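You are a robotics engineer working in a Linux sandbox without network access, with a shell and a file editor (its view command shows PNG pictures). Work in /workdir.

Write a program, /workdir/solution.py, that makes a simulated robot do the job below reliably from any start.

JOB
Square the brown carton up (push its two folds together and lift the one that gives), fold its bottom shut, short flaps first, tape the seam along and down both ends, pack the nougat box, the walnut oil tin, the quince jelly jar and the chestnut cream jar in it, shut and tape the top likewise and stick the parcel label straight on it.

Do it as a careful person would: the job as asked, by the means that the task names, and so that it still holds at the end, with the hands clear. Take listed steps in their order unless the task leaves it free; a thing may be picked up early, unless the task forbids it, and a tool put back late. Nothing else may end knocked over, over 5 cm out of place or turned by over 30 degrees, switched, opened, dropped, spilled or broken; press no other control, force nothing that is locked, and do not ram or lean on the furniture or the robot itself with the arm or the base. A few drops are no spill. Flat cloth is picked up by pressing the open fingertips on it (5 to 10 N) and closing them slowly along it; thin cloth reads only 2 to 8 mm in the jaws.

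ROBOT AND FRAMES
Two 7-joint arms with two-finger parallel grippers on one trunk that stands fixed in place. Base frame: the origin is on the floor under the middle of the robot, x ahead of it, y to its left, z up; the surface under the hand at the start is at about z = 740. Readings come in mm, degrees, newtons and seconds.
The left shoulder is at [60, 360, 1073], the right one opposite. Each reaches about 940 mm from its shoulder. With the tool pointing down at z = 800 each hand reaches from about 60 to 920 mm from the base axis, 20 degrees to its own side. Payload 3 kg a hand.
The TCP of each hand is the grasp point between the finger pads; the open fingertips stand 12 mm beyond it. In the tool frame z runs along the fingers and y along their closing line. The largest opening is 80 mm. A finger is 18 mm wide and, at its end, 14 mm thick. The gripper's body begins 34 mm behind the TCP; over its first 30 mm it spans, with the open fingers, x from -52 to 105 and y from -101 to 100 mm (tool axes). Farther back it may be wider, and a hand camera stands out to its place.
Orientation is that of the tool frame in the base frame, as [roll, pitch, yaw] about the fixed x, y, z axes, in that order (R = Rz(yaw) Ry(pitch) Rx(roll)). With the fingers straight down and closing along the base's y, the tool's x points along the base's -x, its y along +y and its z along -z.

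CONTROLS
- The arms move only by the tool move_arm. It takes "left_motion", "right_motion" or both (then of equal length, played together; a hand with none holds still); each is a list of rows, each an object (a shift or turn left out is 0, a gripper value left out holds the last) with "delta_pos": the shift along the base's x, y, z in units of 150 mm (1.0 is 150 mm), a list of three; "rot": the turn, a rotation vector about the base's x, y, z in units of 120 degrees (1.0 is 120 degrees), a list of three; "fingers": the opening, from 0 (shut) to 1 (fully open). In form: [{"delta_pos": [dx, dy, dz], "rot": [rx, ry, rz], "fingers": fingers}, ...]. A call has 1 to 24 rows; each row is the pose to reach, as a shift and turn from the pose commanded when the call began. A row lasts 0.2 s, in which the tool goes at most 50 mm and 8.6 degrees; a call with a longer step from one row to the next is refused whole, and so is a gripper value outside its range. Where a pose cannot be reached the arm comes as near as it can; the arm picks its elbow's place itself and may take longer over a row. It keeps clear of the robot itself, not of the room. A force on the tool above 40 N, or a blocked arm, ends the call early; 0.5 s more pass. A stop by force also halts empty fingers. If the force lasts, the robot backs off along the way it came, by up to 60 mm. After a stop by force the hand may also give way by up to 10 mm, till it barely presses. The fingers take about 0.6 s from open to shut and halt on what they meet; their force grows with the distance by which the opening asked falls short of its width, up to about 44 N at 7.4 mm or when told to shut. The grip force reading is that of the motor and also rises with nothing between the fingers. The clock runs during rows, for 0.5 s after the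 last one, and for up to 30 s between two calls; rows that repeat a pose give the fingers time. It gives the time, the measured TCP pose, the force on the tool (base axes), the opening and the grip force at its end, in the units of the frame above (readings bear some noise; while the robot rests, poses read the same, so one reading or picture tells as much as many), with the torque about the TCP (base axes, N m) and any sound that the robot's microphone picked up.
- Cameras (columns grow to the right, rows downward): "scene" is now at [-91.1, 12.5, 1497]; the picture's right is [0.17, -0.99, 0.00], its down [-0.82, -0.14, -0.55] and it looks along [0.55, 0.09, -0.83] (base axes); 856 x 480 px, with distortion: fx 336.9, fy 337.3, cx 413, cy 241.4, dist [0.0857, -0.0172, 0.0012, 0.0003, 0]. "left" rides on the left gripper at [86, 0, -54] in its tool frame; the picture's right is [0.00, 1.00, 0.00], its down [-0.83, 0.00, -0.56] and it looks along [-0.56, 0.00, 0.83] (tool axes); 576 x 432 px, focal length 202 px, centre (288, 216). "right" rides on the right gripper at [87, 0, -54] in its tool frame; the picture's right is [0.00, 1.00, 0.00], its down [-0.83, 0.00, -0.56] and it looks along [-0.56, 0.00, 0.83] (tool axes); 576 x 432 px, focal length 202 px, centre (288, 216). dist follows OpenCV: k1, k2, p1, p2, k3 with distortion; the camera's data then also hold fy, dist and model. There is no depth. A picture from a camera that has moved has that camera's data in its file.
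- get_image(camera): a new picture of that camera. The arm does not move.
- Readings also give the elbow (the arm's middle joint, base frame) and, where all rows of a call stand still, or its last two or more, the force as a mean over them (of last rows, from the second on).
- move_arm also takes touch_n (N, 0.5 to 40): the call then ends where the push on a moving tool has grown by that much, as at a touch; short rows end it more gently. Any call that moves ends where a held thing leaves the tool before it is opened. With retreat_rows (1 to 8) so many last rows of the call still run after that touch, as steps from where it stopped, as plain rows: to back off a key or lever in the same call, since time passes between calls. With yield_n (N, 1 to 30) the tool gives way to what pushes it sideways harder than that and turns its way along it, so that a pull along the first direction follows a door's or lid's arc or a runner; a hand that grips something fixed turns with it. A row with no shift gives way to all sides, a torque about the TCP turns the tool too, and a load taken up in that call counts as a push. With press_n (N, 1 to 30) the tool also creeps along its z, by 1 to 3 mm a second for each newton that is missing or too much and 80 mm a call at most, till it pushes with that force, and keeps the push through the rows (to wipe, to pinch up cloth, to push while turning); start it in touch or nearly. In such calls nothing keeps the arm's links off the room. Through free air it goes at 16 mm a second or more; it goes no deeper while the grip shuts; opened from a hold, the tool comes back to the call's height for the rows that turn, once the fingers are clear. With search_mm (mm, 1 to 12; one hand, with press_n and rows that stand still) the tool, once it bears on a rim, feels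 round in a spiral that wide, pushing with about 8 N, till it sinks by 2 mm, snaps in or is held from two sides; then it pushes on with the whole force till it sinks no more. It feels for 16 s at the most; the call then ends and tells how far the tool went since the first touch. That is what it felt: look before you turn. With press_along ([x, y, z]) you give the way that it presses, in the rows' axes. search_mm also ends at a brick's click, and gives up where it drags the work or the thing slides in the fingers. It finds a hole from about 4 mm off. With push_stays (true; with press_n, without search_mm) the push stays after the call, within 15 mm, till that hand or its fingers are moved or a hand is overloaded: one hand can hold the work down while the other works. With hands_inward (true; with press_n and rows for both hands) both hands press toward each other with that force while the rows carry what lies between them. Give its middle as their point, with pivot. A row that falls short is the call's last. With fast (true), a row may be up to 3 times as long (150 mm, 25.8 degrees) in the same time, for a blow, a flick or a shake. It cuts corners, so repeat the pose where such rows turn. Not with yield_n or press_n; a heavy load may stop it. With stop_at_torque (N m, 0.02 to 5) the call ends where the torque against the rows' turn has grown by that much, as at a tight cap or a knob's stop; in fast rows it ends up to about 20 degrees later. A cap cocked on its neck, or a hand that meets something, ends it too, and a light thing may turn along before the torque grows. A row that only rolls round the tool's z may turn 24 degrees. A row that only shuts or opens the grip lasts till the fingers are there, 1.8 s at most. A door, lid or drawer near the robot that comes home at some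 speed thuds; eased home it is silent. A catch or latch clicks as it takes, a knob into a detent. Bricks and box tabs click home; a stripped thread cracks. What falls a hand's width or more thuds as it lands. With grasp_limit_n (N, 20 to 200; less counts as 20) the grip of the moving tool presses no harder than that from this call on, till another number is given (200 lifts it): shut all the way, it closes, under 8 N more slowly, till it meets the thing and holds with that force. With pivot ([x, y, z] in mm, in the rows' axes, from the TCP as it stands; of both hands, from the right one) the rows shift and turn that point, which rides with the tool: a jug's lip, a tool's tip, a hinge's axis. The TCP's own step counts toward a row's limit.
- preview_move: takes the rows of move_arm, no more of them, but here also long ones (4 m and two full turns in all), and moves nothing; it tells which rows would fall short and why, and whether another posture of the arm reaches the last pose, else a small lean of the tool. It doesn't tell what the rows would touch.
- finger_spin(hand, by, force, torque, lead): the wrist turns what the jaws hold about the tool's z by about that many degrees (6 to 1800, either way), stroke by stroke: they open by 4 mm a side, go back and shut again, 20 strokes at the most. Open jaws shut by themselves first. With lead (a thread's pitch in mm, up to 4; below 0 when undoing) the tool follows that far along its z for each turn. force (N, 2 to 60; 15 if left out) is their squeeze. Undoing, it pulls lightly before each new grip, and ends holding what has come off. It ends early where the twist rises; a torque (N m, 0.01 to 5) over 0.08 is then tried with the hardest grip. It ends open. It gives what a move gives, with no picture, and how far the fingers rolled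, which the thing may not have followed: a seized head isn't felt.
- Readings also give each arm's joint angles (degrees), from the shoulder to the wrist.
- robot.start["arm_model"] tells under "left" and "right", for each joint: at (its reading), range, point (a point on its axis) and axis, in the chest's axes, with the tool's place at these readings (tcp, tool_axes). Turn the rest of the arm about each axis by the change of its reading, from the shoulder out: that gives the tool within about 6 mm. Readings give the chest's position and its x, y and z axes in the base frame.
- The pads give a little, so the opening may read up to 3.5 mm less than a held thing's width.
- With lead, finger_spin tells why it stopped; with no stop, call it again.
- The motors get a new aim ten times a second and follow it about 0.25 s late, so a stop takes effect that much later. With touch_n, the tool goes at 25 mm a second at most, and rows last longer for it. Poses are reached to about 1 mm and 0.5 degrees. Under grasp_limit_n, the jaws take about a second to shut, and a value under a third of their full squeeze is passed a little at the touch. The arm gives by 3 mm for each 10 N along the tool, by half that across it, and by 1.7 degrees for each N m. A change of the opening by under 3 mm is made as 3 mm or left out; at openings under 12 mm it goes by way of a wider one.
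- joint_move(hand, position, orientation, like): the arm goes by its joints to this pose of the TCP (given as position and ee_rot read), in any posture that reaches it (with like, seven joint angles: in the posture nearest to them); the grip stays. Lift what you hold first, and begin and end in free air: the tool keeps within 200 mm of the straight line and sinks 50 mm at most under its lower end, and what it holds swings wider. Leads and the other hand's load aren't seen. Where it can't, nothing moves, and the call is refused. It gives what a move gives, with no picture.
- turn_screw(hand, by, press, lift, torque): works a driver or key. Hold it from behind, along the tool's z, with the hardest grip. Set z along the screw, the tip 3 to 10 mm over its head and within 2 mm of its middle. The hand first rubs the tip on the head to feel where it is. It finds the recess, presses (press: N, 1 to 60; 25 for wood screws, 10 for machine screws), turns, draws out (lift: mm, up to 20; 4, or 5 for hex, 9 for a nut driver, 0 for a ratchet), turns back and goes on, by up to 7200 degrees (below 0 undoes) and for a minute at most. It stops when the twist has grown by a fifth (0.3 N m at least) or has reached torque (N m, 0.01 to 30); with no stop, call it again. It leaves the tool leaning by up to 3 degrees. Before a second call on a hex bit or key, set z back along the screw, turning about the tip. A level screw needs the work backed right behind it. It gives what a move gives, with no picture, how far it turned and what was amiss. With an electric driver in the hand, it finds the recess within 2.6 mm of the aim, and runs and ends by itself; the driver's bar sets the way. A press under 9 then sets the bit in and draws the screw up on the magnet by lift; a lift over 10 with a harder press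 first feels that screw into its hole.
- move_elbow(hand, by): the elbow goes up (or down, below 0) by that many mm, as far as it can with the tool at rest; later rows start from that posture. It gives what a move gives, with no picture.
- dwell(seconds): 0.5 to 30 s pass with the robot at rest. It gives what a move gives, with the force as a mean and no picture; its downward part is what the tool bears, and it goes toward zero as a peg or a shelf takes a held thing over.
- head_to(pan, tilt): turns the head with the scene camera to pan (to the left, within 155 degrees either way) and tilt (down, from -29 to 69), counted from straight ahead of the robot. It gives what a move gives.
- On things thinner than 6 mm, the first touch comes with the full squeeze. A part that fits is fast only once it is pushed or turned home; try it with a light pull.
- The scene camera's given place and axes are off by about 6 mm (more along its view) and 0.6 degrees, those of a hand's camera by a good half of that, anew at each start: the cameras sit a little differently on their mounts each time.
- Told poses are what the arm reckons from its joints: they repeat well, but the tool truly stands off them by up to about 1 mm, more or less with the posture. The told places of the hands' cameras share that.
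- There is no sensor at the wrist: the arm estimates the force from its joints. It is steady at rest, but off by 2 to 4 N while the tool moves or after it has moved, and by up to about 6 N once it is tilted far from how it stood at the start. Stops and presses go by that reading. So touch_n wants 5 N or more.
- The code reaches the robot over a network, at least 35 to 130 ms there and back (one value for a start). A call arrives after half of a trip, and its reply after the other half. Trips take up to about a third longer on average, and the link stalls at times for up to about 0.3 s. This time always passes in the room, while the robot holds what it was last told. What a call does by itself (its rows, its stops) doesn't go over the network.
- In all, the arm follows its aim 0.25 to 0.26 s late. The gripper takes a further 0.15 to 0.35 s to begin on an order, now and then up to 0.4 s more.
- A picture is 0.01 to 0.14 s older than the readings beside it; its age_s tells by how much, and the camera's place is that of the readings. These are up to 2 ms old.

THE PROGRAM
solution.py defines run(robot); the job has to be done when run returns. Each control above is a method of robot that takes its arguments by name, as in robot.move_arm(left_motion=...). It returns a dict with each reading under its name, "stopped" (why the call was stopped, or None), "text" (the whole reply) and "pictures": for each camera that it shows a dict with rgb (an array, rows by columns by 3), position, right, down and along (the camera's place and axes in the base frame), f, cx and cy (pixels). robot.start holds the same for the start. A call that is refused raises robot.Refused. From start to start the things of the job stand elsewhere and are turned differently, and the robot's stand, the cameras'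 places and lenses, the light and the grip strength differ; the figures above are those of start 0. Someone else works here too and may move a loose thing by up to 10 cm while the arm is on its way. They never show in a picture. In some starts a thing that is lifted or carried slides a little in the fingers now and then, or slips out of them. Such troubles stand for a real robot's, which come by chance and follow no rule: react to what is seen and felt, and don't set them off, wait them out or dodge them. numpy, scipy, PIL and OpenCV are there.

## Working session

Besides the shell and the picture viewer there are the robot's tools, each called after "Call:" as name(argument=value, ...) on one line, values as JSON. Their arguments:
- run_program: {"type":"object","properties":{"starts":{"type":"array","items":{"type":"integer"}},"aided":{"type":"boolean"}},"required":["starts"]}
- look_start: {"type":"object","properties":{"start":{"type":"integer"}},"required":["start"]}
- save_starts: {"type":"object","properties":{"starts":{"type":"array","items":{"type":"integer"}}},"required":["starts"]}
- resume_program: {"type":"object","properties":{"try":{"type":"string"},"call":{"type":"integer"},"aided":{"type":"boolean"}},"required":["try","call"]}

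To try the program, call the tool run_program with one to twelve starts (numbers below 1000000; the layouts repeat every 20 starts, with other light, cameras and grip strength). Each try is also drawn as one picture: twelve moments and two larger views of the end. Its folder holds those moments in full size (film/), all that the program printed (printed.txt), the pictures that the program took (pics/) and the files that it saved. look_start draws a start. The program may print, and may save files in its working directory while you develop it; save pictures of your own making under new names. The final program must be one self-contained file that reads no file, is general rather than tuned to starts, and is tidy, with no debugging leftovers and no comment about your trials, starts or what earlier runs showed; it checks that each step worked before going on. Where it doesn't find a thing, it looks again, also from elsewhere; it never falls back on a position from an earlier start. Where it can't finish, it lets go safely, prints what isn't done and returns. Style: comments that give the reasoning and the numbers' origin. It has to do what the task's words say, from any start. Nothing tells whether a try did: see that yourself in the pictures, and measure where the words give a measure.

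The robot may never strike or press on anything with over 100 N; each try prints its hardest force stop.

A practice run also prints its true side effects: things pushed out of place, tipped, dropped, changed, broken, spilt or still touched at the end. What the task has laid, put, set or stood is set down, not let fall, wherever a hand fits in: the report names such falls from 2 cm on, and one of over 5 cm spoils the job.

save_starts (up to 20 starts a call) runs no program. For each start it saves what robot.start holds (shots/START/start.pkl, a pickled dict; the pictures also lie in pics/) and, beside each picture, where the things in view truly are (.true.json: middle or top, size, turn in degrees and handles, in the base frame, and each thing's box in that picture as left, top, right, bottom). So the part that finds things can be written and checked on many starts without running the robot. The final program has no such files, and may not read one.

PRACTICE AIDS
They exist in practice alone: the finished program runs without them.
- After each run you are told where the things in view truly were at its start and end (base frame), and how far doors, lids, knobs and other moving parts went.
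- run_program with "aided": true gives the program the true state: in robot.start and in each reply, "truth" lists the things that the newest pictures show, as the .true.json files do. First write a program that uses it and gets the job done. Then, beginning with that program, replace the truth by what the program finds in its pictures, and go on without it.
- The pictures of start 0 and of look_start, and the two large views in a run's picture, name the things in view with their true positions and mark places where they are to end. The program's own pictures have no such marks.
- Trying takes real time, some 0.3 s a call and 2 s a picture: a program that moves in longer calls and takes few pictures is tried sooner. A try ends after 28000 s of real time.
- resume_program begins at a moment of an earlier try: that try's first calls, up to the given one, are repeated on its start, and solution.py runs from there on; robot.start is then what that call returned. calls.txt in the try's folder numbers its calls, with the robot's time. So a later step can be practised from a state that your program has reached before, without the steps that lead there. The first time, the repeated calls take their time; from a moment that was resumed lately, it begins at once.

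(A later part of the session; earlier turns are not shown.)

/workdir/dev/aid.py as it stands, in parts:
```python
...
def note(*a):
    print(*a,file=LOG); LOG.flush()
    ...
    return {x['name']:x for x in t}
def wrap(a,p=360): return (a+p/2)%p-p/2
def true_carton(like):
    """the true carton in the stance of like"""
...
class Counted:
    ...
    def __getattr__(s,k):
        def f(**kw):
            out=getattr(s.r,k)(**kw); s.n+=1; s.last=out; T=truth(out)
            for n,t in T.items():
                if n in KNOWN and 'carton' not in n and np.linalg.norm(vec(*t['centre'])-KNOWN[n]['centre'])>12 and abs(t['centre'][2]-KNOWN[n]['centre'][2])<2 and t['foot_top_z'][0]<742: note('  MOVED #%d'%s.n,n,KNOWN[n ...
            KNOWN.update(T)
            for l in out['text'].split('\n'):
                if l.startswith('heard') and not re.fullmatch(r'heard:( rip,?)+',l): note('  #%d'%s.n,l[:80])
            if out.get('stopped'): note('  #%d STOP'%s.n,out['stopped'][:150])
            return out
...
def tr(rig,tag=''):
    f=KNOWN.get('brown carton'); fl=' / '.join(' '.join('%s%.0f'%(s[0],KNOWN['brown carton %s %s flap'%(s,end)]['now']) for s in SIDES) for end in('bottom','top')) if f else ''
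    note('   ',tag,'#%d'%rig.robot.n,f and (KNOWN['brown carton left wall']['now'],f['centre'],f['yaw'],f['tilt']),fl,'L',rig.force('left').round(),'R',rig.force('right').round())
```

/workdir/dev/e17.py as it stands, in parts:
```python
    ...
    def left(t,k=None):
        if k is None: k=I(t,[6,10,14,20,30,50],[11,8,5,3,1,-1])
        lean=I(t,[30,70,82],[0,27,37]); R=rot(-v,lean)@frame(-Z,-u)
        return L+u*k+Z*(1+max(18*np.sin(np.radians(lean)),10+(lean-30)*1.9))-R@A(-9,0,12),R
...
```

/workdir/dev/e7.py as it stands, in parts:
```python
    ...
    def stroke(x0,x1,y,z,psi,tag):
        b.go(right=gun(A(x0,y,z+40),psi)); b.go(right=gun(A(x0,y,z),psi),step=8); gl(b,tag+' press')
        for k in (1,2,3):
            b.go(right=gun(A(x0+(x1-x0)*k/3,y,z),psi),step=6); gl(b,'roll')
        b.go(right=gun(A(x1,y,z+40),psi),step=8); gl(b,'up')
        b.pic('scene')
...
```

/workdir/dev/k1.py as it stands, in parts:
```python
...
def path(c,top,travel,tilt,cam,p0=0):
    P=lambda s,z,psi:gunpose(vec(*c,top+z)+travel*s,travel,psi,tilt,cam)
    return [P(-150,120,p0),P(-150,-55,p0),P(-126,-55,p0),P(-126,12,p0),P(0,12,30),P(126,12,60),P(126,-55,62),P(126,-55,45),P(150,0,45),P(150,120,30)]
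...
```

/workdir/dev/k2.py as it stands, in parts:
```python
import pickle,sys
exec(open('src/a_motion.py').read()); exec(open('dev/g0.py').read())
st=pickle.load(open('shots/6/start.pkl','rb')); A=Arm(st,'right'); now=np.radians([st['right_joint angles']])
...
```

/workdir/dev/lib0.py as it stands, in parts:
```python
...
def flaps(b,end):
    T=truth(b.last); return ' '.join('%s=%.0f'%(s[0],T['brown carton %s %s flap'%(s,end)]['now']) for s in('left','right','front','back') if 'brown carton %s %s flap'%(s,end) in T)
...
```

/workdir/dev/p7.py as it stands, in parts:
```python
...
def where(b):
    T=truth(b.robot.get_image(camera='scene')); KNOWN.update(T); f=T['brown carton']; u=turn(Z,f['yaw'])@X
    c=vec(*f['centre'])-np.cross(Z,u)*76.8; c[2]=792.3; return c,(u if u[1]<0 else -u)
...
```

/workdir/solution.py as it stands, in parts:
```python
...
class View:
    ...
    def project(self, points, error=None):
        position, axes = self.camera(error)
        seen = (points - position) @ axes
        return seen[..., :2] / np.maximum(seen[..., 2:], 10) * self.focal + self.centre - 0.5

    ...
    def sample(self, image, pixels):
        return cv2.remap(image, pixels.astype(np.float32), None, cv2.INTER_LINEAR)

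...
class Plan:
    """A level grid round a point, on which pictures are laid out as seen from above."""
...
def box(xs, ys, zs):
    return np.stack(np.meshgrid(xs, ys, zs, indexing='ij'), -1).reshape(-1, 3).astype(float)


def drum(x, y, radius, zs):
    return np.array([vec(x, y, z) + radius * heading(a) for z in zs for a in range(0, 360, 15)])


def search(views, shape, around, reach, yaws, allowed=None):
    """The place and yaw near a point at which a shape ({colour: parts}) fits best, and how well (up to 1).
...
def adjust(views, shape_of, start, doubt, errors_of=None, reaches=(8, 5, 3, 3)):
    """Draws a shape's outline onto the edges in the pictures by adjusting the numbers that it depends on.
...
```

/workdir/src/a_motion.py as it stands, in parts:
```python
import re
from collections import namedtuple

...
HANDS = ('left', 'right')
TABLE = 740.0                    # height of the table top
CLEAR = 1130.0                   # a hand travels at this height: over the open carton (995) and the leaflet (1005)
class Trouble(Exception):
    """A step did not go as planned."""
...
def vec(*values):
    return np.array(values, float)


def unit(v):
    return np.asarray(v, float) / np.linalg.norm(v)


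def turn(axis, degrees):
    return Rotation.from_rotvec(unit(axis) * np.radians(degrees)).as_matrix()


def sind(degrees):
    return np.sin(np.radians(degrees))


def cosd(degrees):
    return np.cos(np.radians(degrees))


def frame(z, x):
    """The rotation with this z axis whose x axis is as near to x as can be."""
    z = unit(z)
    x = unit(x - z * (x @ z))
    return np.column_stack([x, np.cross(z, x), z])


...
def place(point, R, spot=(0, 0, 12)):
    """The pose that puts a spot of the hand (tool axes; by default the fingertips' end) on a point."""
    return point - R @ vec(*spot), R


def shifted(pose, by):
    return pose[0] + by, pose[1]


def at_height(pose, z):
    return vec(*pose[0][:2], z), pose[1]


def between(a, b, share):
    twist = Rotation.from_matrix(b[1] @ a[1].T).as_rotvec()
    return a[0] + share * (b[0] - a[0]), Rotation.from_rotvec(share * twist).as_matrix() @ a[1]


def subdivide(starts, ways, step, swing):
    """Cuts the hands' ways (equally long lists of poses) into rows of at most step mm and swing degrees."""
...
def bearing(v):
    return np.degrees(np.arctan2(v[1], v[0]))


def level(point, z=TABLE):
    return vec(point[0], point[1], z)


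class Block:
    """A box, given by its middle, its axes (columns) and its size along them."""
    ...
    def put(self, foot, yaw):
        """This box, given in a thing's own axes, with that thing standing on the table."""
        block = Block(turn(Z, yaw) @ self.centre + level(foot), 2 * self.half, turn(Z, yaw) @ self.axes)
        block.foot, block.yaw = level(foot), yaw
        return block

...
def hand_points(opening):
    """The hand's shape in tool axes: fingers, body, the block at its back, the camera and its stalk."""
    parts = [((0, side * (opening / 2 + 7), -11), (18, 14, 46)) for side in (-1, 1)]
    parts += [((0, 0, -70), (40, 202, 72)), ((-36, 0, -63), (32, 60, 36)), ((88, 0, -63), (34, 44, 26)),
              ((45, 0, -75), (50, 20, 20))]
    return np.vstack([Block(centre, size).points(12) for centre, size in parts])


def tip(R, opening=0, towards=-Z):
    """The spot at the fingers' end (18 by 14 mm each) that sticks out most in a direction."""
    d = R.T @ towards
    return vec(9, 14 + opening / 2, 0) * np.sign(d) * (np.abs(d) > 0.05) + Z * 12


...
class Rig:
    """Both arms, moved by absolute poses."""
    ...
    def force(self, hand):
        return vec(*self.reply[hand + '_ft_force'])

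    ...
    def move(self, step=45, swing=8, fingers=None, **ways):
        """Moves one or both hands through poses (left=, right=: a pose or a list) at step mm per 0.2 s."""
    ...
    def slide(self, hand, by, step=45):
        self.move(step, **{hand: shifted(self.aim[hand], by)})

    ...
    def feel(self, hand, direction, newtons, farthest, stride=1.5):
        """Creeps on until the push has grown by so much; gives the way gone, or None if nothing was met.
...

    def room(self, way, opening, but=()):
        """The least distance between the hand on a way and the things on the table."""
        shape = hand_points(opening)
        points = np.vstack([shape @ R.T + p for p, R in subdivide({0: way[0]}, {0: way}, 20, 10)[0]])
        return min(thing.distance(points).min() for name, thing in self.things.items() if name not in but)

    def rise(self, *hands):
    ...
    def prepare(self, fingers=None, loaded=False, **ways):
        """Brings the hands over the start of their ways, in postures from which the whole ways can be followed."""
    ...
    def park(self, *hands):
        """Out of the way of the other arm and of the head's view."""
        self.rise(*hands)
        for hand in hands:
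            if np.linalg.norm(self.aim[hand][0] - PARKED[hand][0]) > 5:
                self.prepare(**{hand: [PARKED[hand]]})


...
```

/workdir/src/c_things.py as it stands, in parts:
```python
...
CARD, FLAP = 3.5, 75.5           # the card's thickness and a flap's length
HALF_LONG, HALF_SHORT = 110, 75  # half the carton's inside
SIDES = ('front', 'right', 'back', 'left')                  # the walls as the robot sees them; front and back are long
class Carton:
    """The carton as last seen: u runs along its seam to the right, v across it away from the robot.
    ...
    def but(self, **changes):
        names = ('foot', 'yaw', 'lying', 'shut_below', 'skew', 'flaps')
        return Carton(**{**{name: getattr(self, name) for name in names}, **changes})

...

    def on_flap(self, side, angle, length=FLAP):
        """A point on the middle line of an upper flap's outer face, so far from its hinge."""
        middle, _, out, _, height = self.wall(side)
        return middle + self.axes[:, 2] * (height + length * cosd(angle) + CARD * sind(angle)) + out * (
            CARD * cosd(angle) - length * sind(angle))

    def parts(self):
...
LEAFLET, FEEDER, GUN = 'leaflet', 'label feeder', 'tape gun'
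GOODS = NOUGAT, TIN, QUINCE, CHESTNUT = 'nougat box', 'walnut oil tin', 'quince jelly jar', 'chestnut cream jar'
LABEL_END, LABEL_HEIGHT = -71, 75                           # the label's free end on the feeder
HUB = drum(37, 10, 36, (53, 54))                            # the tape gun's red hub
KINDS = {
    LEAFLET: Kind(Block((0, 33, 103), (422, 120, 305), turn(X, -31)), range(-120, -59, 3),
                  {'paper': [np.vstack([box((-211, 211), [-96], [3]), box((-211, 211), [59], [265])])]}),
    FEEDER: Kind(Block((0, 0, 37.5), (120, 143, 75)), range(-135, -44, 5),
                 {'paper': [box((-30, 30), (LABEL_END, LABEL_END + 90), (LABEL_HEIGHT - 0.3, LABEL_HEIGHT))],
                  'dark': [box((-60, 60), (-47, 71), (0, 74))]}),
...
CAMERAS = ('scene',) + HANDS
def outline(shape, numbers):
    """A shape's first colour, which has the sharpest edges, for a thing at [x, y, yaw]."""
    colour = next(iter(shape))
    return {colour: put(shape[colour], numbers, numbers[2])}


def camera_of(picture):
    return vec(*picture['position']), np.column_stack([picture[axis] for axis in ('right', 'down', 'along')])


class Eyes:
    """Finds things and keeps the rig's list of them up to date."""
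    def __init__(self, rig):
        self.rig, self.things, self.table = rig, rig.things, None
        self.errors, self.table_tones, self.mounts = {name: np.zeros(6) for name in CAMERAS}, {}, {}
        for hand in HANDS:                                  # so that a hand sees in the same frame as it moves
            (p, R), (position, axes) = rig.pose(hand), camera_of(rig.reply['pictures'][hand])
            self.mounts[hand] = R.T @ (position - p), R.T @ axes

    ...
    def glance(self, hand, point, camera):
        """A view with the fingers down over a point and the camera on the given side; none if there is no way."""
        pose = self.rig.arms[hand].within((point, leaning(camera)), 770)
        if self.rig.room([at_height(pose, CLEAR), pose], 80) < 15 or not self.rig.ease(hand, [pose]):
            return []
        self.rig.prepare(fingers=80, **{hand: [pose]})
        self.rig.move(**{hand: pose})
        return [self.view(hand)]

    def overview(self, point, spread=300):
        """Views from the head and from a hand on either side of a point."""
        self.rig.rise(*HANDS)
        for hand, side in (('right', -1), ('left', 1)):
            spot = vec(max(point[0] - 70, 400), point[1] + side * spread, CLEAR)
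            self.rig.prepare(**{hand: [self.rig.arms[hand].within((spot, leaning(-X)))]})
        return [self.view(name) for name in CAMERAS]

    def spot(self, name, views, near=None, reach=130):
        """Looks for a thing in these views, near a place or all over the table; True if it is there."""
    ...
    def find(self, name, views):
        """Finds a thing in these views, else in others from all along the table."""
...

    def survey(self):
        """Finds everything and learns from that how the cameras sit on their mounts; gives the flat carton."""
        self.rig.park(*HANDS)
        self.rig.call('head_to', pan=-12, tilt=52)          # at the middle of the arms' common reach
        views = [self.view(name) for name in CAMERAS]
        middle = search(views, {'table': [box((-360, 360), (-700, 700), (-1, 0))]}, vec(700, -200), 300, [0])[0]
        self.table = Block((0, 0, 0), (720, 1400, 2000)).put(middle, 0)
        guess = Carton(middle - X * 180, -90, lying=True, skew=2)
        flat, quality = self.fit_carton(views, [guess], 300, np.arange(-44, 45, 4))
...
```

```bash
cd /workdir && python3 - <<'E'
import re
p='src/a_motion.py'; s=open(p).read()
s=s.replace('''def shifted(pose, by):''','''def compose(outer, inner):
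    return outer[0] + outer[1] @ inner[0], outer[1] @ inner[1]


def inverse(pose):
    return -pose[1].T @ pose[0], pose[1].T


def shifted(pose, by):''')
s=s.replace('''def level(point, z=TABLE):''','''def wrap(degrees, period=360):
    return (degrees + period / 2) % period - period / 2


def distance(a, b):
    return np.linalg.norm(a - b)


def level(point, z=TABLE):''')
s=s.replace('''    def room(self, way, opening, but=()):
        """The least distance between the hand on a way and the things on the table."""
        shape = hand_points(opening)
        points = np.vstack([shape @ R.T + p for p, R in subdivide({0: way[0]}, {0: way}, 20, 10)[0]])
        return min(thing.distance(points).min() for name, thing in self.things.items() if name not in but)
''','''    def room(self, way, shape, but=None, also=()):
        """The least distance between a shape (points in tool axes) on a way and the things on the table."""
        points = np.vstack([shape @ R.T + p for p, R in subdivide({0: way[0]}, {0: way}, 20, 10)[0]])
        blocks = [thing for name, thing in self.things.items() if name != but] + list(also)
        return min(block.distance(points).min() for block in blocks)
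''')
open(p,'w').write(s)
p='src/c_things.py'; s=open(p).read()
s=s.replace("self.rig.room([at_height(pose, CLEAR), pose], 80)","self.rig.room([at_height(pose, CLEAR), pose], hand_points(80))")
s=s.replace('''    def on_flap(self, side, angle, length=FLAP):
        """A point on the middle line of an upper flap's outer face, so far from its hinge."""
        middle, _, out, _, height = self.wall(side)
        return middle + self.axes[:, 2] * (height + length * cosd(angle) + CARD * sind(angle)) + out * (
            CARD * cosd(angle) - length * sind(angle))
''','''    def flap(self, side):
        return self.flaps[SIDES.index(side)]

    def on_flap(self, side, angle, length=FLAP, depth=CARD):
        """A point on the middle line of an upper flap, so far from its hinge and outside its inner face."""
        middle, _, out, _, height = self.wall(side)
        return middle + self.axes[:, 2] * (height + length * cosd(angle) + depth * sind(angle)) + out * (
            depth * cosd(angle) - length * sind(angle))

    def block(self):
        """The box that it fills."""
        points = np.vstack(self.shape()['card'])
        return Block((points.max(0) + points.min(0)) / 2, np.ptp(points, axis=0)).put(self.foot, self.yaw)
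''')
s=s.replace("self.rig, self.things, self.table = rig, rig.things, None","self.rig, self.things, self.table, self.views = rig, rig.things, None, []")
s=s.replace('''        return [self.view(name) for name in CAMERAS]

    def spot''','''        self.views = [self.view(name) for name in CAMERAS]
        return self.views

    def spot''')
s=s.replace('''    def survey(self):''','''    def gun_in_hand(self, grip):
        """How far the gun has slid (along it, up) and swung in the right hand's grip, from its hub's outline."""
        view, hand = self.view('right'), self.rig.aim['right']

        def hub(numbers):
            p, R = compose(hand, inverse(slipped(grip, numbers)))
            return {'red': [HUB @ R.T + p]}

        numbers, found = adjust([view], hub, [0, 0, 0], [4, 1, 6], reaches=(40, 24, 12, 6, 4))
        note('  hub', numbers, round(found, 2))
        if found < 0.3:
            raise Trouble('the tape gun does not sit in the hand as it should')
        return numbers

    def tape_share(self, carton, end):
        """How much of the seam's half towards an end (1: right, -1: left), and of the wall there, shows tape."""
        shares = []
        for middle, along, normal, lengths in ((carton.top, carton.u * end, Z, range(10, 105, 5)),
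                                               (carton.top + carton.u * end * 113.5, -Z, carton.u * end, range(8, 36, 3))):
            points = np.array([[middle + along * s + carton.v * w for w in (-50, -9, 9, 50)] for s in lengths])
            seen = []
            for view in self.views:
                pixels = view.project(points)
                if unit(view.camera()[0] - middle) @ normal > 0.25:
                    blue = view.sample(view.tones[..., 1], pixels)      # tape is much less blue than the card beside it
                    less = blue[:, [0, 3]].mean(1) - blue[:, 1:3].mean(1)
                    seen.append((less > 0.18) & (view.sample(view.clear, pixels).min(1) > 0.99))
                    note('    tape', end, view.name, normal[2], np.round(np.percentile(less, [10, 50, 90]) * 100))
            shares.append(np.any(seen, 0).mean() if seen else 0)
        return shares

    def survey(self):''')
s=s.replace('''def camera_of(picture):''','''def slipped(grip, numbers):
    """A grip on the gun (the hand's pose in the gun's axes) after a slide along it and up, and a swing."""
    return grip[0] + vec(numbers[0], 0, numbers[1]), turn(Y, numbers[2]) @ grip[1]


def camera_of(picture):''')
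open(p,'w').write(s)
E
cat > src/d_job.py <<'E'

# --------------------------------------------------------------------------------------------------------- job

# Grips on the tape gun, as the hand's pose in the gun's axes. Both take the handle's front end, near the weight.
CARRY_GRIP = vec(-35, -17, 32), frame(-Z, -X)
WORK_GRIP = vec(-35, -17, 32), turn(Y, -25) @ frame(-Z, X)
ROLLER = vec(141.5, -49.5, 29)                              # the middle of its roller, whose radius is 12

# How each good is packed: its place (along u, v and up), the camera's side there, the hand's lean from that side,
# how far from the middle and how deep the fingers take it, and the force. The hand (202 by 157 mm) only fits
# into the carton, or over its rim, in these ways. The short flaps make the floor 4 mm higher at the ends.
Packing = namedtuple('Packing', 'slot camera lean offset depth newtons')
PACKING = {
    NOUGAT: Packing(vec(0, -30, 5), Y, 12, 22, 14, 25),
    TIN: Packing(vec(0, 46.5, 5), Y, 15, 0, 32, 200),
    QUINCE: Packing(vec(-57, 0, 6), X, 0, 0, 12, 200),
    CHESTNUT: Packing(vec(57, 0, 6), -X, 0, 0, 12, 200),
}
EDGE = (-9, 0, 12)                                          # the fingertips' edge away from the camera


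def swings(a, b):
    """Ways from one pose to another with the wrist turning either way round."""
    middle = between(a, b, 0.5)
    return [[a, middle, b], [a, (middle[0], turn(Z, 180) @ middle[1]), b]]


def load_points(block, grip):
    """The hand and what it holds, in tool axes."""
    return np.vstack([hand_points(30), (block.points(30) - grip[0]) @ grip[1]])


class Job:
    def __init__(self, robot):
        self.rig = Rig(robot)
        self.eyes, self.things = Eyes(self.rig), self.rig.things
        self.carton = self.station = self.gun_home = None
        self.expected, self.attempt, self.packed = [], 0, set()

    # ------------------------------------------------------------------------------------------ ways of working

    def achieve(self, what, done, action, tries=3):
        """Acts on the carton and looks at it until it is as it should be."""
        for self.attempt in range(tries):
            if done(self.carton):
                return
            self.expected = []                              # the action says how it may leave the carton
            note('ACT', what, action.__name__, '#%d' % self.rig.robot.n)
            try:
                action(self.carton)
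            except Trouble as trouble:
                print(f'While trying to {what}: {trouble}')
                note('TROUBLE', what, trouble)
                self.back_off()
            self.carton = self.eyes.carton(*self.expected, self.carton)
            tr(self.rig)
        if not done(self.carton):
            raise Trouble(f'could not {what}')

    def back_off(self):
        """Lets go and draws the hands back along their fingers, then up."""
        rig = self.rig
        for hand in HANDS:
            if rig.aim[hand][0][2] < CLEAR - 5:
                with suppress(Trouble):
                    rig.grip(hand, min(80, rig.width(hand) + 12))
                    rig.slide(hand, -40 * rig.aim[hand][1][:, 2], step=10)
        for hand in HANDS:
            with suppress(Trouble):
                rig.rise(hand)

    def best(self, options, enough=10):
        """The first option (hand, opening, way) that the arm follows with ease, else the easiest, else None."""
        eases = []
        for option in options:
            eases.append((self.rig.ease(option[0], option[2]), option))
            if eases[-1][0] >= enough:
                break
        ease, option = max(eases, key=lambda pair: pair[0], default=(0, None))
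        note('  best', len(eases), round(ease))
        return option if ease > 0 else None

    def free_place(self, wish, points, margin, but=None, also=()):
        """The place nearest to a wish at which a cloud of points is clear of all things, so far inside the table."""
        spots = Plan(level(wish), (300, 400), 10).points.reshape(-1, 3)
        spots = spots[self.eyes.table.distance(spots) < -margin]
        blocks = [thing for name, thing in self.things.items() if name != but] + list(also)
        for spot in spots[np.argsort(np.linalg.norm(spots - level(wish), axis=1))]:
            if all(block.distance(points + spot).min() > 8 for block in blocks):
                return spot
        raise Trouble('there is no room on the table')

    def take(self, name, choose, newtons=200):
        """Grips a thing. choose gives (hand, opening, way) for it; the way begins with the grip."""
        rig, eyes = self.rig, self.eyes
        for _ in range(4):
            before = self.things[name]
            option = choose(before)
            if option is None:
                raise Trouble(f'there is no way to take the {name}')
            hand, opening, way = option
            over = shifted(way[0], Z * 70)
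            rig.prepare(fingers=opening, **{hand: [over] + way})
            rig.move(**{hand: over})
            if not eyes.spot(name, [eyes.view(hand)], before.foot):       # someone may have moved it meanwhile
                eyes.find(name, eyes.overview(before.foot))
                continue
            thing = self.things[name]
            twist = wrap(thing.yaw - before.yaw, 360 if name == GUN else 180) * (len(KINDS[name].yaws) > 1)
            if distance(thing.foot, before.foot) < 7 and abs(twist) < 7:
                grip = thing.foot + turn(Z, twist) @ (way[0][0] - before.foot), turn(Z, twist) @ way[0][1]
                rig.move(step=15, **{hand: [shifted(grip, Z * 50), grip]})
                if rig.grip(hand, 0, newtons) < 15:
                    raise Trouble(f'the fingers missed the {name}')
                note('  took', name, rig.width(hand), rig.force(hand).round())
                return hand, opening, [grip] + way[1:]
        raise Trouble(f'the {name} is not where it seemed to be')

    # ------------------------------------------------------------------------------------------------ making room

    def survey(self):
        """Finds everything, chooses the carton's station and takes the gun and the flat carton where they belong."""
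        self.carton = self.eyes.survey()
        self.gun_home = self.things[GUN]
        # Round the station: the flat carton with a hand at either fold, and the circle in which the carton turns.
        bench = Block((-15, -70, 125), (280, 660, 250))
        cloud = np.vstack([bench.points(25), drum(0, 0, 155, (0, 60, 120))])
        self.station = self.free_place(vec(500, -180), cloud, 127, but=GUN)
        note('station', self.station, 'table', self.eyes.table.foot)
        self.move_gun(self.gun_stands(bench.put(self.station, 0)))
        with suppress(Trouble):                             # the rest can be done from a slightly different place
            self.achieve('drag the flat carton', lambda c: distance(c.foot, self.flat_foot()) < 20
                         and abs(c.yaw + 90) < 5, self.drag)

    def flat_foot(self):
        """The carton opens to the left, and gains 27 mm as it is stood up."""
        return self.station - X * 27 - Y * HALF_SHORT

    def gun_stands(self, bench):
        """Places for the gun beside the bench; with its head towards the robot it is the easiest to work with."""
        body, wish = KINDS[GUN].body, vec(self.station[0] - 30, self.station[1] - 480)
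        for yaw in (195, 170, 220, 45, 70, 20):
            foot = self.free_place(wish, body.points(25) @ turn(Z, yaw).T, 165, but=GUN, also=[bench])
            if self.rig.ease('right', [compose((foot, turn(Z, yaw)), WORK_GRIP)]) > 8:
                yield foot, yaw

    def move_gun(self, stands):
        """Carries the gun, level and low, to the first of these places (foot, yaw) that it can be taken to."""
        rig, body, stands = self.rig, KINDS[GUN].body, list(stands)

        def options(gun):
            for lift in (70, 200):
                for foot, yaw in stands:
                    start, end = (compose((p, turn(Z, a)), CARRY_GRIP) for p, a in ((gun.foot, gun.yaw), (foot, yaw)))
                    for way in swings(shifted(start, Z * lift), shifted(end, Z * lift)):
                        if rig.room(way, load_points(body, CARRY_GRIP), GUN, [self.carton.block()]) > 15:
                            yield 'right', 60, [start] + way + [end]

        for _ in range(4):
            gun = self.things[GUN]
            if any(distance(gun.foot, foot) < 20 and abs(wrap(gun.yaw - yaw)) < 10 for foot, yaw in stands):
                return
            try:
                way = self.take(GUN, lambda gun: self.best(options(gun)))[2]
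                rig.move(right=way[1], step=12)
                rig.move(right=way[2:-1], step=25, swing=6)
                self.set_gun_down(way[-1], CARRY_GRIP)
            except Trouble as trouble:
                print(f'While moving the tape gun: {trouble}')
                note('TROUBLE gun', trouble)
                self.rescue_gun(CARRY_GRIP)
            self.eyes.find(GUN, [self.eyes.view('right'), self.eyes.view('scene')])
        raise Trouble('could not move the tape gun')

    def set_gun_down(self, pose, grip):
        """Lowers the gun till the table bears it, whichever way it hangs, and lets go."""
        rig = self.rig
        rig.move(right=shifted(pose, Z * 25), step=20)
        rig.move(right=shifted(pose, Z), step=5)
        foot, axes = compose(pose, inverse(grip))
        self.things[GUN] = KINDS[GUN].body.put(foot, bearing(axes[:, 0]))
        rig.grip('right', 60)
        rig.slide('right', Z * 70, step=20)
        rig.rise('right')

    def rescue_gun(self, grip):
        """After a mishap: if the gun is still in the hand, it goes back where it was taken from."""
        rig, gun = self.rig, self.things[GUN]
        if 15 < rig.width('right') < 30:
            pose = compose((gun.foot, turn(Z, gun.yaw)), grip)
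            with suppress(Trouble):
                if distance(rig.aim['right'][0], pose[0]) > 10:
                    rig.prepare(loaded=True, right=[pose])
                self.set_gun_down(pose, grip)
        self.back_off()

    def drag(self, flat):
        """Two spread fingertips press on the flat carton and take it along; it turns late, when clear of things."""
        rig, goal = self.rig, flat.but(foot=self.flat_foot(), yaw=-90)
        self.expected = [goal]
        way = [place(flat.foot + s * (goal.foot - flat.foot) + Z * 18, leaning(-heading(flat.yaw + 90 + s * s * (
            goal.yaw - flat.yaw)))) for s in np.linspace(0, 1, 7)]
        rig.prepare(fingers=80, right=way)
        rig.move(right=shifted(way[0], Z * 30))
        rig.move(right=way[0], step=10)
        down = rig.feel('right', -Z, 9, 18) or 18
        rig.move(right=[shifted(pose, -Z * down) for pose in way[1:]], step=10, swing=3)
        rig.slide('right', Z * 30, step=15)

    # --------------------------------------------------------------------------------------------- squaring up

    def square_up(self):
        def open_up(carton):
            (self.prise if carton.skew < 8 else self.crank)(carton)

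        self.achieve('square the carton up', lambda c: c.skew > 65, open_up, tries=6)
        self.achieve('stand the carton up', lambda c: not c.lying, self.stand_up)

    @staticmethod
    def left_stop(carton, lean, push):
        """The left fingers' side against the left fold; they lean away as the wall there rises."""
        fold = level(carton.wall('front')[0] - carton.u * HALF_LONG)
        return place(fold + carton.u * push + Z * (1 + 18 * sind(lean)), leaning(-carton.u, -carton.u, lean), EDGE)

    def prise(self, carton):
        """Pushes the folds together and lifts the right one along its arc, which leaves the carton ajar."""
        rig, u = self.rig, carton.u
        self.expected = [carton.but(skew=13)]
        hinge = carton.wall('front')[0] + u * HALF_LONG

        def poses(angles, push=None):
            ways = {'left': [], 'right': []}
            for a in angles:                                # 11 mm too far is 30 N, which starts the right fold
                k = push or np.interp(a, [6, 10, 14, 20, 30, 45], [11 + self.attempt / 2, 8, 5, 3, 1, 0])
                fold = hinge + 150 * (u * cosd(a) + Z * sind(a)) + CARD * (u * sind(a) - Z * cosd(a))
                ways['left'].append(self.left_stop(carton, np.interp(a, [30, 70], [0, 27]), k))
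                ways['right'].append(place(fold - u * k, leaning(u, u, -3), (-9, 0, np.interp(a, [2, 6], [8.5, 6]))))
            return ways

        beside, arc = poses([2], -15), poses([2, 6, 10, 14, 20, 30, 40, 50, 58])
        rig.prepare(fingers=0, **{hand: beside[hand] + arc[hand] for hand in HANDS})
        rig.move(**{hand: shifted(beside[hand][0], Z * 40) for hand in HANDS})
        rig.move(step=12, **beside)
        rig.move(step=3, **poses([2]))
        note('  pushed', rig.force('left').round(), rig.force('right').round())
        rig.move(step=4, swing=3, **arc)
        tr(rig, 'top')
        rig.move(step=6, swing=3, **poses([50, 40, 30, 20, 12], -1))     # eased back, or it would jump
        rig.move(step=15, left=shifted(rig.aim['left'], Z * 30 - u * 10), right=shifted(rig.aim['right'], Z * 30 + u * 20))

    def crank(self, carton):
        """Takes the raised fold between the open fingers and swings it well past upright, as it springs back."""
        rig, u = self.rig, carton.u
        front = carton.wall('front')[0]
        self.expected = [carton.but(skew=a, foot=front + u * HALF_SHORT * cosd(a)) for a in (77, 45, 13)]

        def notch(a, gap=None):
            """One finger lies outside the fold, the other so far above the upper wall (below 0 it presses)."""
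            gap = np.interp(a, [68, 80, 95, 130], [1, -7, -5, -2.5]) if gap is None else gap
            lean = np.interp(a, [10, 30, 110, 150], [20, 25, 25, 10])
            out, up = 150 * cosd(a), 150 * sind(a)
            z = up + CARD + gap - 45 * sind(lean)
            corners = [(out + CARD * sind(a), up - CARD * cosd(a)), (out, up + CARD)]
            touches = [x - (height - z) * sind(lean) / cosd(lean) for x, height in corners if height > z]
            if a > 30 and z < corners[0][1]:
                touches.append(out + ((z - up) * cosd(a) + CARD) / sind(a))
            R = leaning(-carton.v, u, lean)
            return place(front + u * (HALF_LONG + max(touches)) + Z * z, R, (0, 22.5 * np.sign(R[:, 1] @ u), 12))

        first = max(10, min(carton.skew - 3, 60))
        start, stop = shifted(notch(first), u * 4), self.left_stop(carton, 27, -1)
        rise, over = [notch(a) for a in np.linspace(first, 80, 15)], [notch(a) for a in np.linspace(82, 131, 20)]
        rig.prepare(right=[start] + rise + over, left=[stop] * 36)
        rig.grip('right', 45)
        rig.grip('left', 0)
        rig.move(left=shifted(stop, Z * 40 - u * 12), right=shifted(start, Z * 50))
        rig.move(left=shifted(stop, -u * 12), right=start, step=6)
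        rig.move(left=stop, step=4)
        rig.move(right=rise, step=4, swing=3)
        tr(rig, 'at 80')
        rig.slide('left', -u * 10, step=1.5)                # from here on the right finger pins the carton down
        rig.slide('left', Z * 150 - u * 40)
        rig.rise('left')
        rig.move(right=over, step=4)
        tr(rig, 'at 131')
        rig.move(right=[notch(a, -3.5) for a in np.linspace(129, 80, 22)], step=5)
        rig.move(right=[notch(80, 4)] + [notch(a, 4) for a in range(78, 65, -2)], step=1.5)
        rig.slide('right', u * 20 + Z * 80, step=8)

    def stand_up(self, carton):
        """The left hand pinches the near left flap and tips the carton over its far edge, drawing it closer."""
        rig, u, v = self.rig, carton.u, carton.v
        self.expected = [carton.but(lying=False, foot=carton.foot + v * 27)]
        along, edge = carton.wall('left')[1], carton.foot + v * 127
        pinch = carton.middle - u * 111.7 - v * 110 + along * 15, frame(v * cosd(22) - along * sind(22), along)
        arc = [(edge + turn(u, -a) @ (pinch[0] - edge) + Z * (0 < a < 90) - v * 205 * a / 90, turn(u, -a) @ pinch[1])
               for a in np.linspace(0, 90, 19)]
        before = shifted(pinch, -45 * pinch[1][:, 2])
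        rig.park('right')
        rig.prepare(fingers=30, left=[before] + arc)
        rig.move(left=before)
        rig.move(left=pinch, step=10)
        rig.grip('left', 0)
        rig.move(left=arc[1:], swing=4)
        rig.grip('left', 30)
        rig.slide('left', -50 * arc[-1][1][:, 2], step=10)

    # -------------------------------------------------------------------------------------------------- folding

    def fold(self):
        """Shuts the upper flaps, short ones first. Left alone, they spring back to about 55 and 40 degrees."""
        def long_ones_in(c):
            return min(c.flap('front'), c.flap('back')) > 25

        self.achieve('fold the short flaps', lambda c: long_ones_in(c) or min(c.flap('left'), c.flap('right')) > 42,
                     self.fold_short)
        self.achieve('fold the long flaps', long_ones_in, self.fold_long)

    def fold_short(self, carton):
        """The fingertips press on a flap's free edge and take it along its arc, past level."""
        rig, R = self.rig, leaning(-carton.v, carton.v, 20)
        self.expected = [carton.but(skew=90, flaps=np.where([0, 1, 0, 1], 56, carton.flaps))]
        arcs = [[place(carton.on_flap(side, a, 76) - 3 * carton.wall(side)[2], R, EDGE)
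                 for a in np.linspace(carton.flap(side), 110, 23)] for side in ('right', 'left') if carton.flap(side) < 48]
        high = carton.middle[2] + 210
        rig.park('left')
        rig.prepare(fingers=0, right=sum(arcs, []))
        for arc in arcs:
            rig.move(right=[at_height(arc[0], high), shifted(arc[0], Z * 20)])
            rig.move(right=shifted(arc[0], Z * 6), step=5)
            down = (rig.feel('right', -Z, 5, 13) or 9) - 6
            note('  edge', down)
            arc = [shifted(pose, -Z * down * max(0, 1 - k / 8)) for k, pose in enumerate(arc)]
            rig.move(right=arc[1:], step=4)
            rig.move(right=arc[:9:-1] + [at_height(arc[10], high)], step=12)
            tr(rig, 'short')

    def fold_long(self, carton):
        """The open right hand holds both short flaps down till the front flap covers them; then the back one."""
        rig, u, v = self.rig, carton.u, carton.v
        self.expected = [carton.but(flaps=[42, 86, 42, 86])]
        R = leaning(-v, v, 20)
        rolled = turn(v, -14) @ R                           # one short flap after the other, so that they don't meet

        def on_left_flap(angle):
            return place(carton.on_flap('left', angle, 76, 0) + Z * CARD * sind(angle) + v * 2 - u * 9, rolled,
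                         (-9, 54 * np.sign(rolled[:, 1] @ -u), 12))

        def sweep(side, end):
            """Fingers that lean out over a corner wedge the flap's edge inward, then press it down."""
            out = carton.wall(side)[2]
            R = leaning(unit(out + u * end), unit(out + u * end), 33)
            spot = tip(R, 0, -out - 2 * Z)
            way = [place(carton.on_flap(side, a, 74) + u * end * 88, R, spot * (0, 1, 1))
                   for a in np.linspace(min(carton.flap(side), 30) - 5, 45, 8)]
            way += [place(carton.on_flap(side, a, np.interp(a, [55, 90], [67, 60])) + u * end * 88, R, spot)
                    for a in (55, 65, 75, 85, 90)]
            return [shifted(way[0], u * end * 200 + Z * 60), shifted(way[0], Z * 20 + out * 10)] + way + [
                shifted(way[-1], -Z * 2)]

        hold = [on_left_flap(a) for a in (54, 62, 70)] + [place(carton.middle + v * 2 + Z * 50.5, R, EDGE)]
        front, back = sweep('front', -1), sweep('back', 1)
        rig.park('left')
        rig.prepare(fingers=80, right=hold)
        rig.move(right=shifted(hold[0], Z * 25))
        rig.move(right=hold, step=5, swing=3)
        tr(rig, 'held')
        rig.prepare(fingers=0, left=front)
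        rig.move(left=front[:2])
        rig.move(left=front[2:11], step=5)
        rig.slide('right', Z * 100 + v * 30, step=15)
        rig.move(left=front[11:], step=4)
        rig.slide('right', u * 150 + Z * 50)
        rig.prepare(fingers=0, right=back)
        rig.move(right=back[:2])
        rig.move(right=back[2:], step=5)
        tr(rig, 'shut')
        rig.move(left=front[:8:-1], right=back[:8:-1], step=8)
        rig.move(left=[shifted(front[9], Z * 40), front[0]], right=[shifted(back[9], Z * 40), back[0]])

    # --------------------------------------------------------------------------------------------------- taping

    def shift(self, carton, foot, yaw):
        """Turns the standing carton between the open hands, which also move it across the walls that they touch."""
        rig, turns = self.rig, round(wrap(yaw + 60, 720) / 180)
        self.expected = [carton.but(foot=foot, yaw=yaw - 180 * turns, flaps=np.roll(carton.flaps, 2 * turns))]
        while True:
            # The left hand is at ease on walls that face between 70 and 160 degrees: a half turn takes three strokes.
            facing = [(wrap(carton.yaw + 90 * k), half) for k, half in enumerate((113.5, 78.5) * 2)]
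            by, normal, half = max(((np.clip(a + yaw - carton.yaw, 70, 160) - a, a, half) for a, half in facing
                                    if 65 < a < 165), key=lambda stroke: stroke[0] * np.sign(yaw - carton.yaw))
            way = (foot - carton.foot) @ heading(normal + by / 2) * heading(normal + by / 2)
            ways = {}
            for hand, start in (('left', normal), ('right', normal + 180)):
                def at(share, gap):
                    out = heading(start + by * share)
                    return place(carton.top - Z * 32 + way * share + out * (half + gap), leaning(out, out, 10), EDGE)

                ways[hand] = ([shifted(at(0, 20), Z * 80), at(0, 20)] + [at(s, -1.5) for s in np.linspace(0, 1, 7)]
                              + [at(1, 14), shifted(at(1, 14), Z * 80)])
            rig.prepare(fingers=80, **ways)
            for first, last, step in ((0, 1, 45), (1, 2, 20), (2, 3, 4), (3, 9, 10), (9, 11, 20)):
                rig.move(step=step, swing=4, **{hand: poses[first:last] for hand, poses in ways.items()})
            carton = carton.but(foot=carton.foot + way, yaw=carton.yaw + by)
            if abs(carton.yaw - yaw) < 1:
                return

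    @staticmethod
    def roller_at(carton, grip, out, up, tilt=35):
        """The hand that holds the roller so far right of the seam's middle and above it, the gun tilted back."""
        axes = turn(carton.v, tilt) @ np.column_stack([-Z, carton.u, -carton.v])
        return compose(place(carton.top + carton.u * out + Z * up, axes, ROLLER), grip)

    def strip_way(self, carton, grip=WORK_GRIP):
        spots = (220, 120), (150, -47), (126, -47), (126, 12), (110, 12, 15), (-25, 12, 15), (-15, 130, 15)
        return [self.roller_at(carton, grip, *spot) for spot in spots]

    def tape(self):
        """Two strips that overlap in the middle; each runs up an end wall and along the seam."""
        def taped(carton, end):
            return min(self.eyes.tape_share(carton, end)) > 0.7

        # The right arm, so near its own shoulder, needs the seam turned a little to the left.
        also = [self.gun_home] if self.carton.shut_below else []
        foot = self.free_place(vec(self.carton.foot[0], -170), drum(0, 0, 155, (0, 60, 120)), 127, also=also)
        ways = [(yaw, self.strip_way(self.carton.but(foot=level((self.carton.foot[0], foot[1])), yaw=yaw)))
                for yaw in (-60, -50, -70, -40)]
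        option = self.best(('right', yaw, way) for yaw, way in ways
                           if self.rig.room(way, load_points(KINDS[GUN].body, WORK_GRIP)) > 0)
        yaw = option[1] if option else -60
        note('tape at', foot, yaw)

        def go_on(carton):
            if taped(carton, 1):
                self.shift(carton, foot, yaw - 180)
            elif abs(carton.yaw - yaw) > 6:
                self.shift(carton, foot, yaw)
            else:
                self.lay_strip(carton)

        self.achieve('tape the seam', lambda c: taped(c, 1) and taped(c, -1), go_on, tries=8)

    def hold_shut(self, carton):
        """The open left hand presses both long flaps down at the left end, one after the other."""
        rig, u, v = self.rig, carton.u, carton.v
        R, spot = leaning(u, -u, 25), carton.top - u * 80
        rolled = turn(u, 14) @ R
        way = [place(spot + v * (78 - 76 * sind(a) + CARD * cosd(a)) + Z * (76 * cosd(a) + up), rolled,
                     (-9, 40 * np.sign(rolled[:, 1] @ v), 12)) for a, up in ((28, 21), (28, -16), (46, -12))]
        way += [place(spot + Z * 25, R, EDGE), place(spot, R, EDGE)]
        rig.prepare(fingers=80, left=[shifted(way[0], Z * 50 - u * 100)] + way)
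        rig.move(left=way[0])
        rig.move(left=way[1:], step=5, swing=3)
        rig.slide('left', -Z * 7, step=2)                   # the arm gives: this is about 12 N
        tr(rig, 'hold')

    def lay_strip(self, carton):
        rig, u = self.rig, carton.u
        self.expected = [carton.but(flaps=[90] * 4)]
        rig.park('right')
        self.hold_shut(carton)
        try:
            pick = self.take(GUN, lambda gun: ('right', 60, [compose((gun.foot, turn(Z, gun.yaw)), WORK_GRIP)]))[2][0]
            lying = self.eyes.gun_in_hand(WORK_GRIP)
            rig.slide('right', Z * 30, step=8)
            rig.move(right=at_height(pick, 1000), step=20)
            rig.prepare(loaded=True, right=self.strip_way(carton))
            rig.move(right=self.strip_way(carton)[0], step=25)
            grip = slipped(WORK_GRIP, self.eyes.gun_in_hand(WORK_GRIP) - lying)
            gun_truth(rig, grip)

            def at(*spot):
                return self.roller_at(carton, grip, *spot)

            # Tape is laid wherever the roller presses with 4 N or more, so both faces are found by touch.
            rig.move(right=at(150, -47), step=20)
            rig.move(right=at(132, -47), step=5)
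            wall = 132 - (rig.feel('right', -u, 5, 17) or 13) - 1
            note('  wall', wall)
            rig.move(right=at(wall, -4), step=4)
            rig.move(right=[at(132, -2), at(130, 20), at(108, 20, 15)], step=6)
            top = 20 - (rig.feel('right', -Z, 6, 17) or 13)
            note('  top', top)
            rig.move(right=at(-25, top, 15), step=5)
            gun_truth(rig, grip)
            rig.move(right=at(-15, 130, 15), step=15)       # the tape parts as the gun is lifted
            rig.move(right=at(300, 130), step=25)
            rig.slide('left', Z * 25, step=8)
            rig.slide('left', Z * 60 - u * 100)
            pose = compose(compose(pick, inverse(WORK_GRIP)), grip)
            rig.prepare(loaded=True, right=[pose])
            self.set_gun_down(pose, grip)
        except Trouble:
            self.rescue_gun(WORK_GRIP)
            raise

    # --------------------------------------------------------------------------------------------- turning over

    def turn_over(self):
        def go_on(carton):
            if abs(carton.yaw + 90) > 8 and not carton.lying:
                self.shift(carton, self.station, -90)
            else:
                self.roll(carton)

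        self.achieve('turn the carton over', lambda c: c.shut_below and not c.lying, go_on, tries=6)

    def roll(self, carton):
        """Squeezes the end walls between the backs of the open fingers and rolls the top away by a quarter turn."""
        rig, u = self.rig, carton.u
        after = carton.but(foot=(self.station[0], carton.foot[1]), lying=not carton.lying, shut_below=True, flaps=[0] * 4)
        self.expected = [after]
        contact = (Z * 20 - carton.v * 25) * carton.lying   # off the middle, to keep the hands above the table
        was, will = carton.middle[2] - TABLE, after.middle[2] - TABLE + 2 * carton.lying
        ways = {}
        for hand, out, ahead in (('left', -u, 45), ('right', u, 30)):
            def at(angle, squeeze, lift):
                R = turn(u, ahead - angle) @ leaning(-carton.v, out, 48)
                middle = carton.foot + (after.foot - carton.foot) * angle / 90 + Z * (
                    was * cosd(angle) + will * sind(angle) + lift)
                return place(middle + turn(u, -angle) @ contact + out * (113.5 - squeeze), R, tip(R, 80, -out))

            ways[hand] = ([at(0, -20, 0), at(0, -3, 0), at(0, 5, 0)] + [at(a, 5, 5) for a in range(0, 91, 10)]
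                          + [at(90, 5, 0), at(90, -20, 0)])
        rig.prepare(fingers=80, **ways)
        for first, last, step in ((0, 1, 45), (1, 2, 8), (2, 4, 2), (4, 13, 12), (13, 14, 3), (14, 15, 6)):
            rig.move(step=step, swing=5, **{hand: poses[first:last] for hand, poses in ways.items()})

    # -------------------------------------------------------------------------------------------------- packing

    def set_long_flaps(self, low, high, outward, inward=8):
        """Brings the long flaps between two angles by bending them out or in as far as given."""
        def wrong(carton):
            return [side for side in ('back', 'front') if not low < carton.flap(side) < high]

        def bend(carton):
            rig, u, R, ways = self.rig, carton.u, leaning(carton.u, carton.u, 15), []
            self.expected = [carton.but(flaps=np.where([1, 0, 1, 0], outward / 2 + 1, carton.flaps))]
            for side in wrong(carton):
                out, angle = carton.wall(side)[2], carton.flap(side)
                if angle >= high:                           # the fingertips push on its inner face
                    ways.append([place(carton.on_flap(side, a, 58, 0) + u * 50 + Z * 2, R, tip(R, 0, out - Z))
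                                 for a in np.linspace(angle + 16, outward, 12)])
                else:                                       # the fingers' back pushes on its free edge
                    ways.append([place(carton.on_flap(side, a) + u * 50 - Z * 14, R, tip(R, 0, -out - Z))
                                 for a in np.linspace(angle, inward, 8)])
                    ways[-1].insert(0, shifted(ways[-1][0], out * 14))
            hold = carton.middle - u * 111.7 + Z * 113, leaning(-carton.v, -carton.v, 20)
            high_up = carton.middle[2] + 210
            rig.park('right')
            rig.prepare(fingers=30, left=[hold])
            rig.move(left=shifted(hold, Z * 40))
            rig.move(left=hold, step=10)
            rig.grip('left', 0)                             # the left hand keeps the carton in place by a short flap
            rig.slide('left', -Z * 4, step=2)
            rig.prepare(fingers=0, right=[shifted(at_height(ways[0][0], high_up), u * 200)] + sum(ways, []))
            for way in ways:
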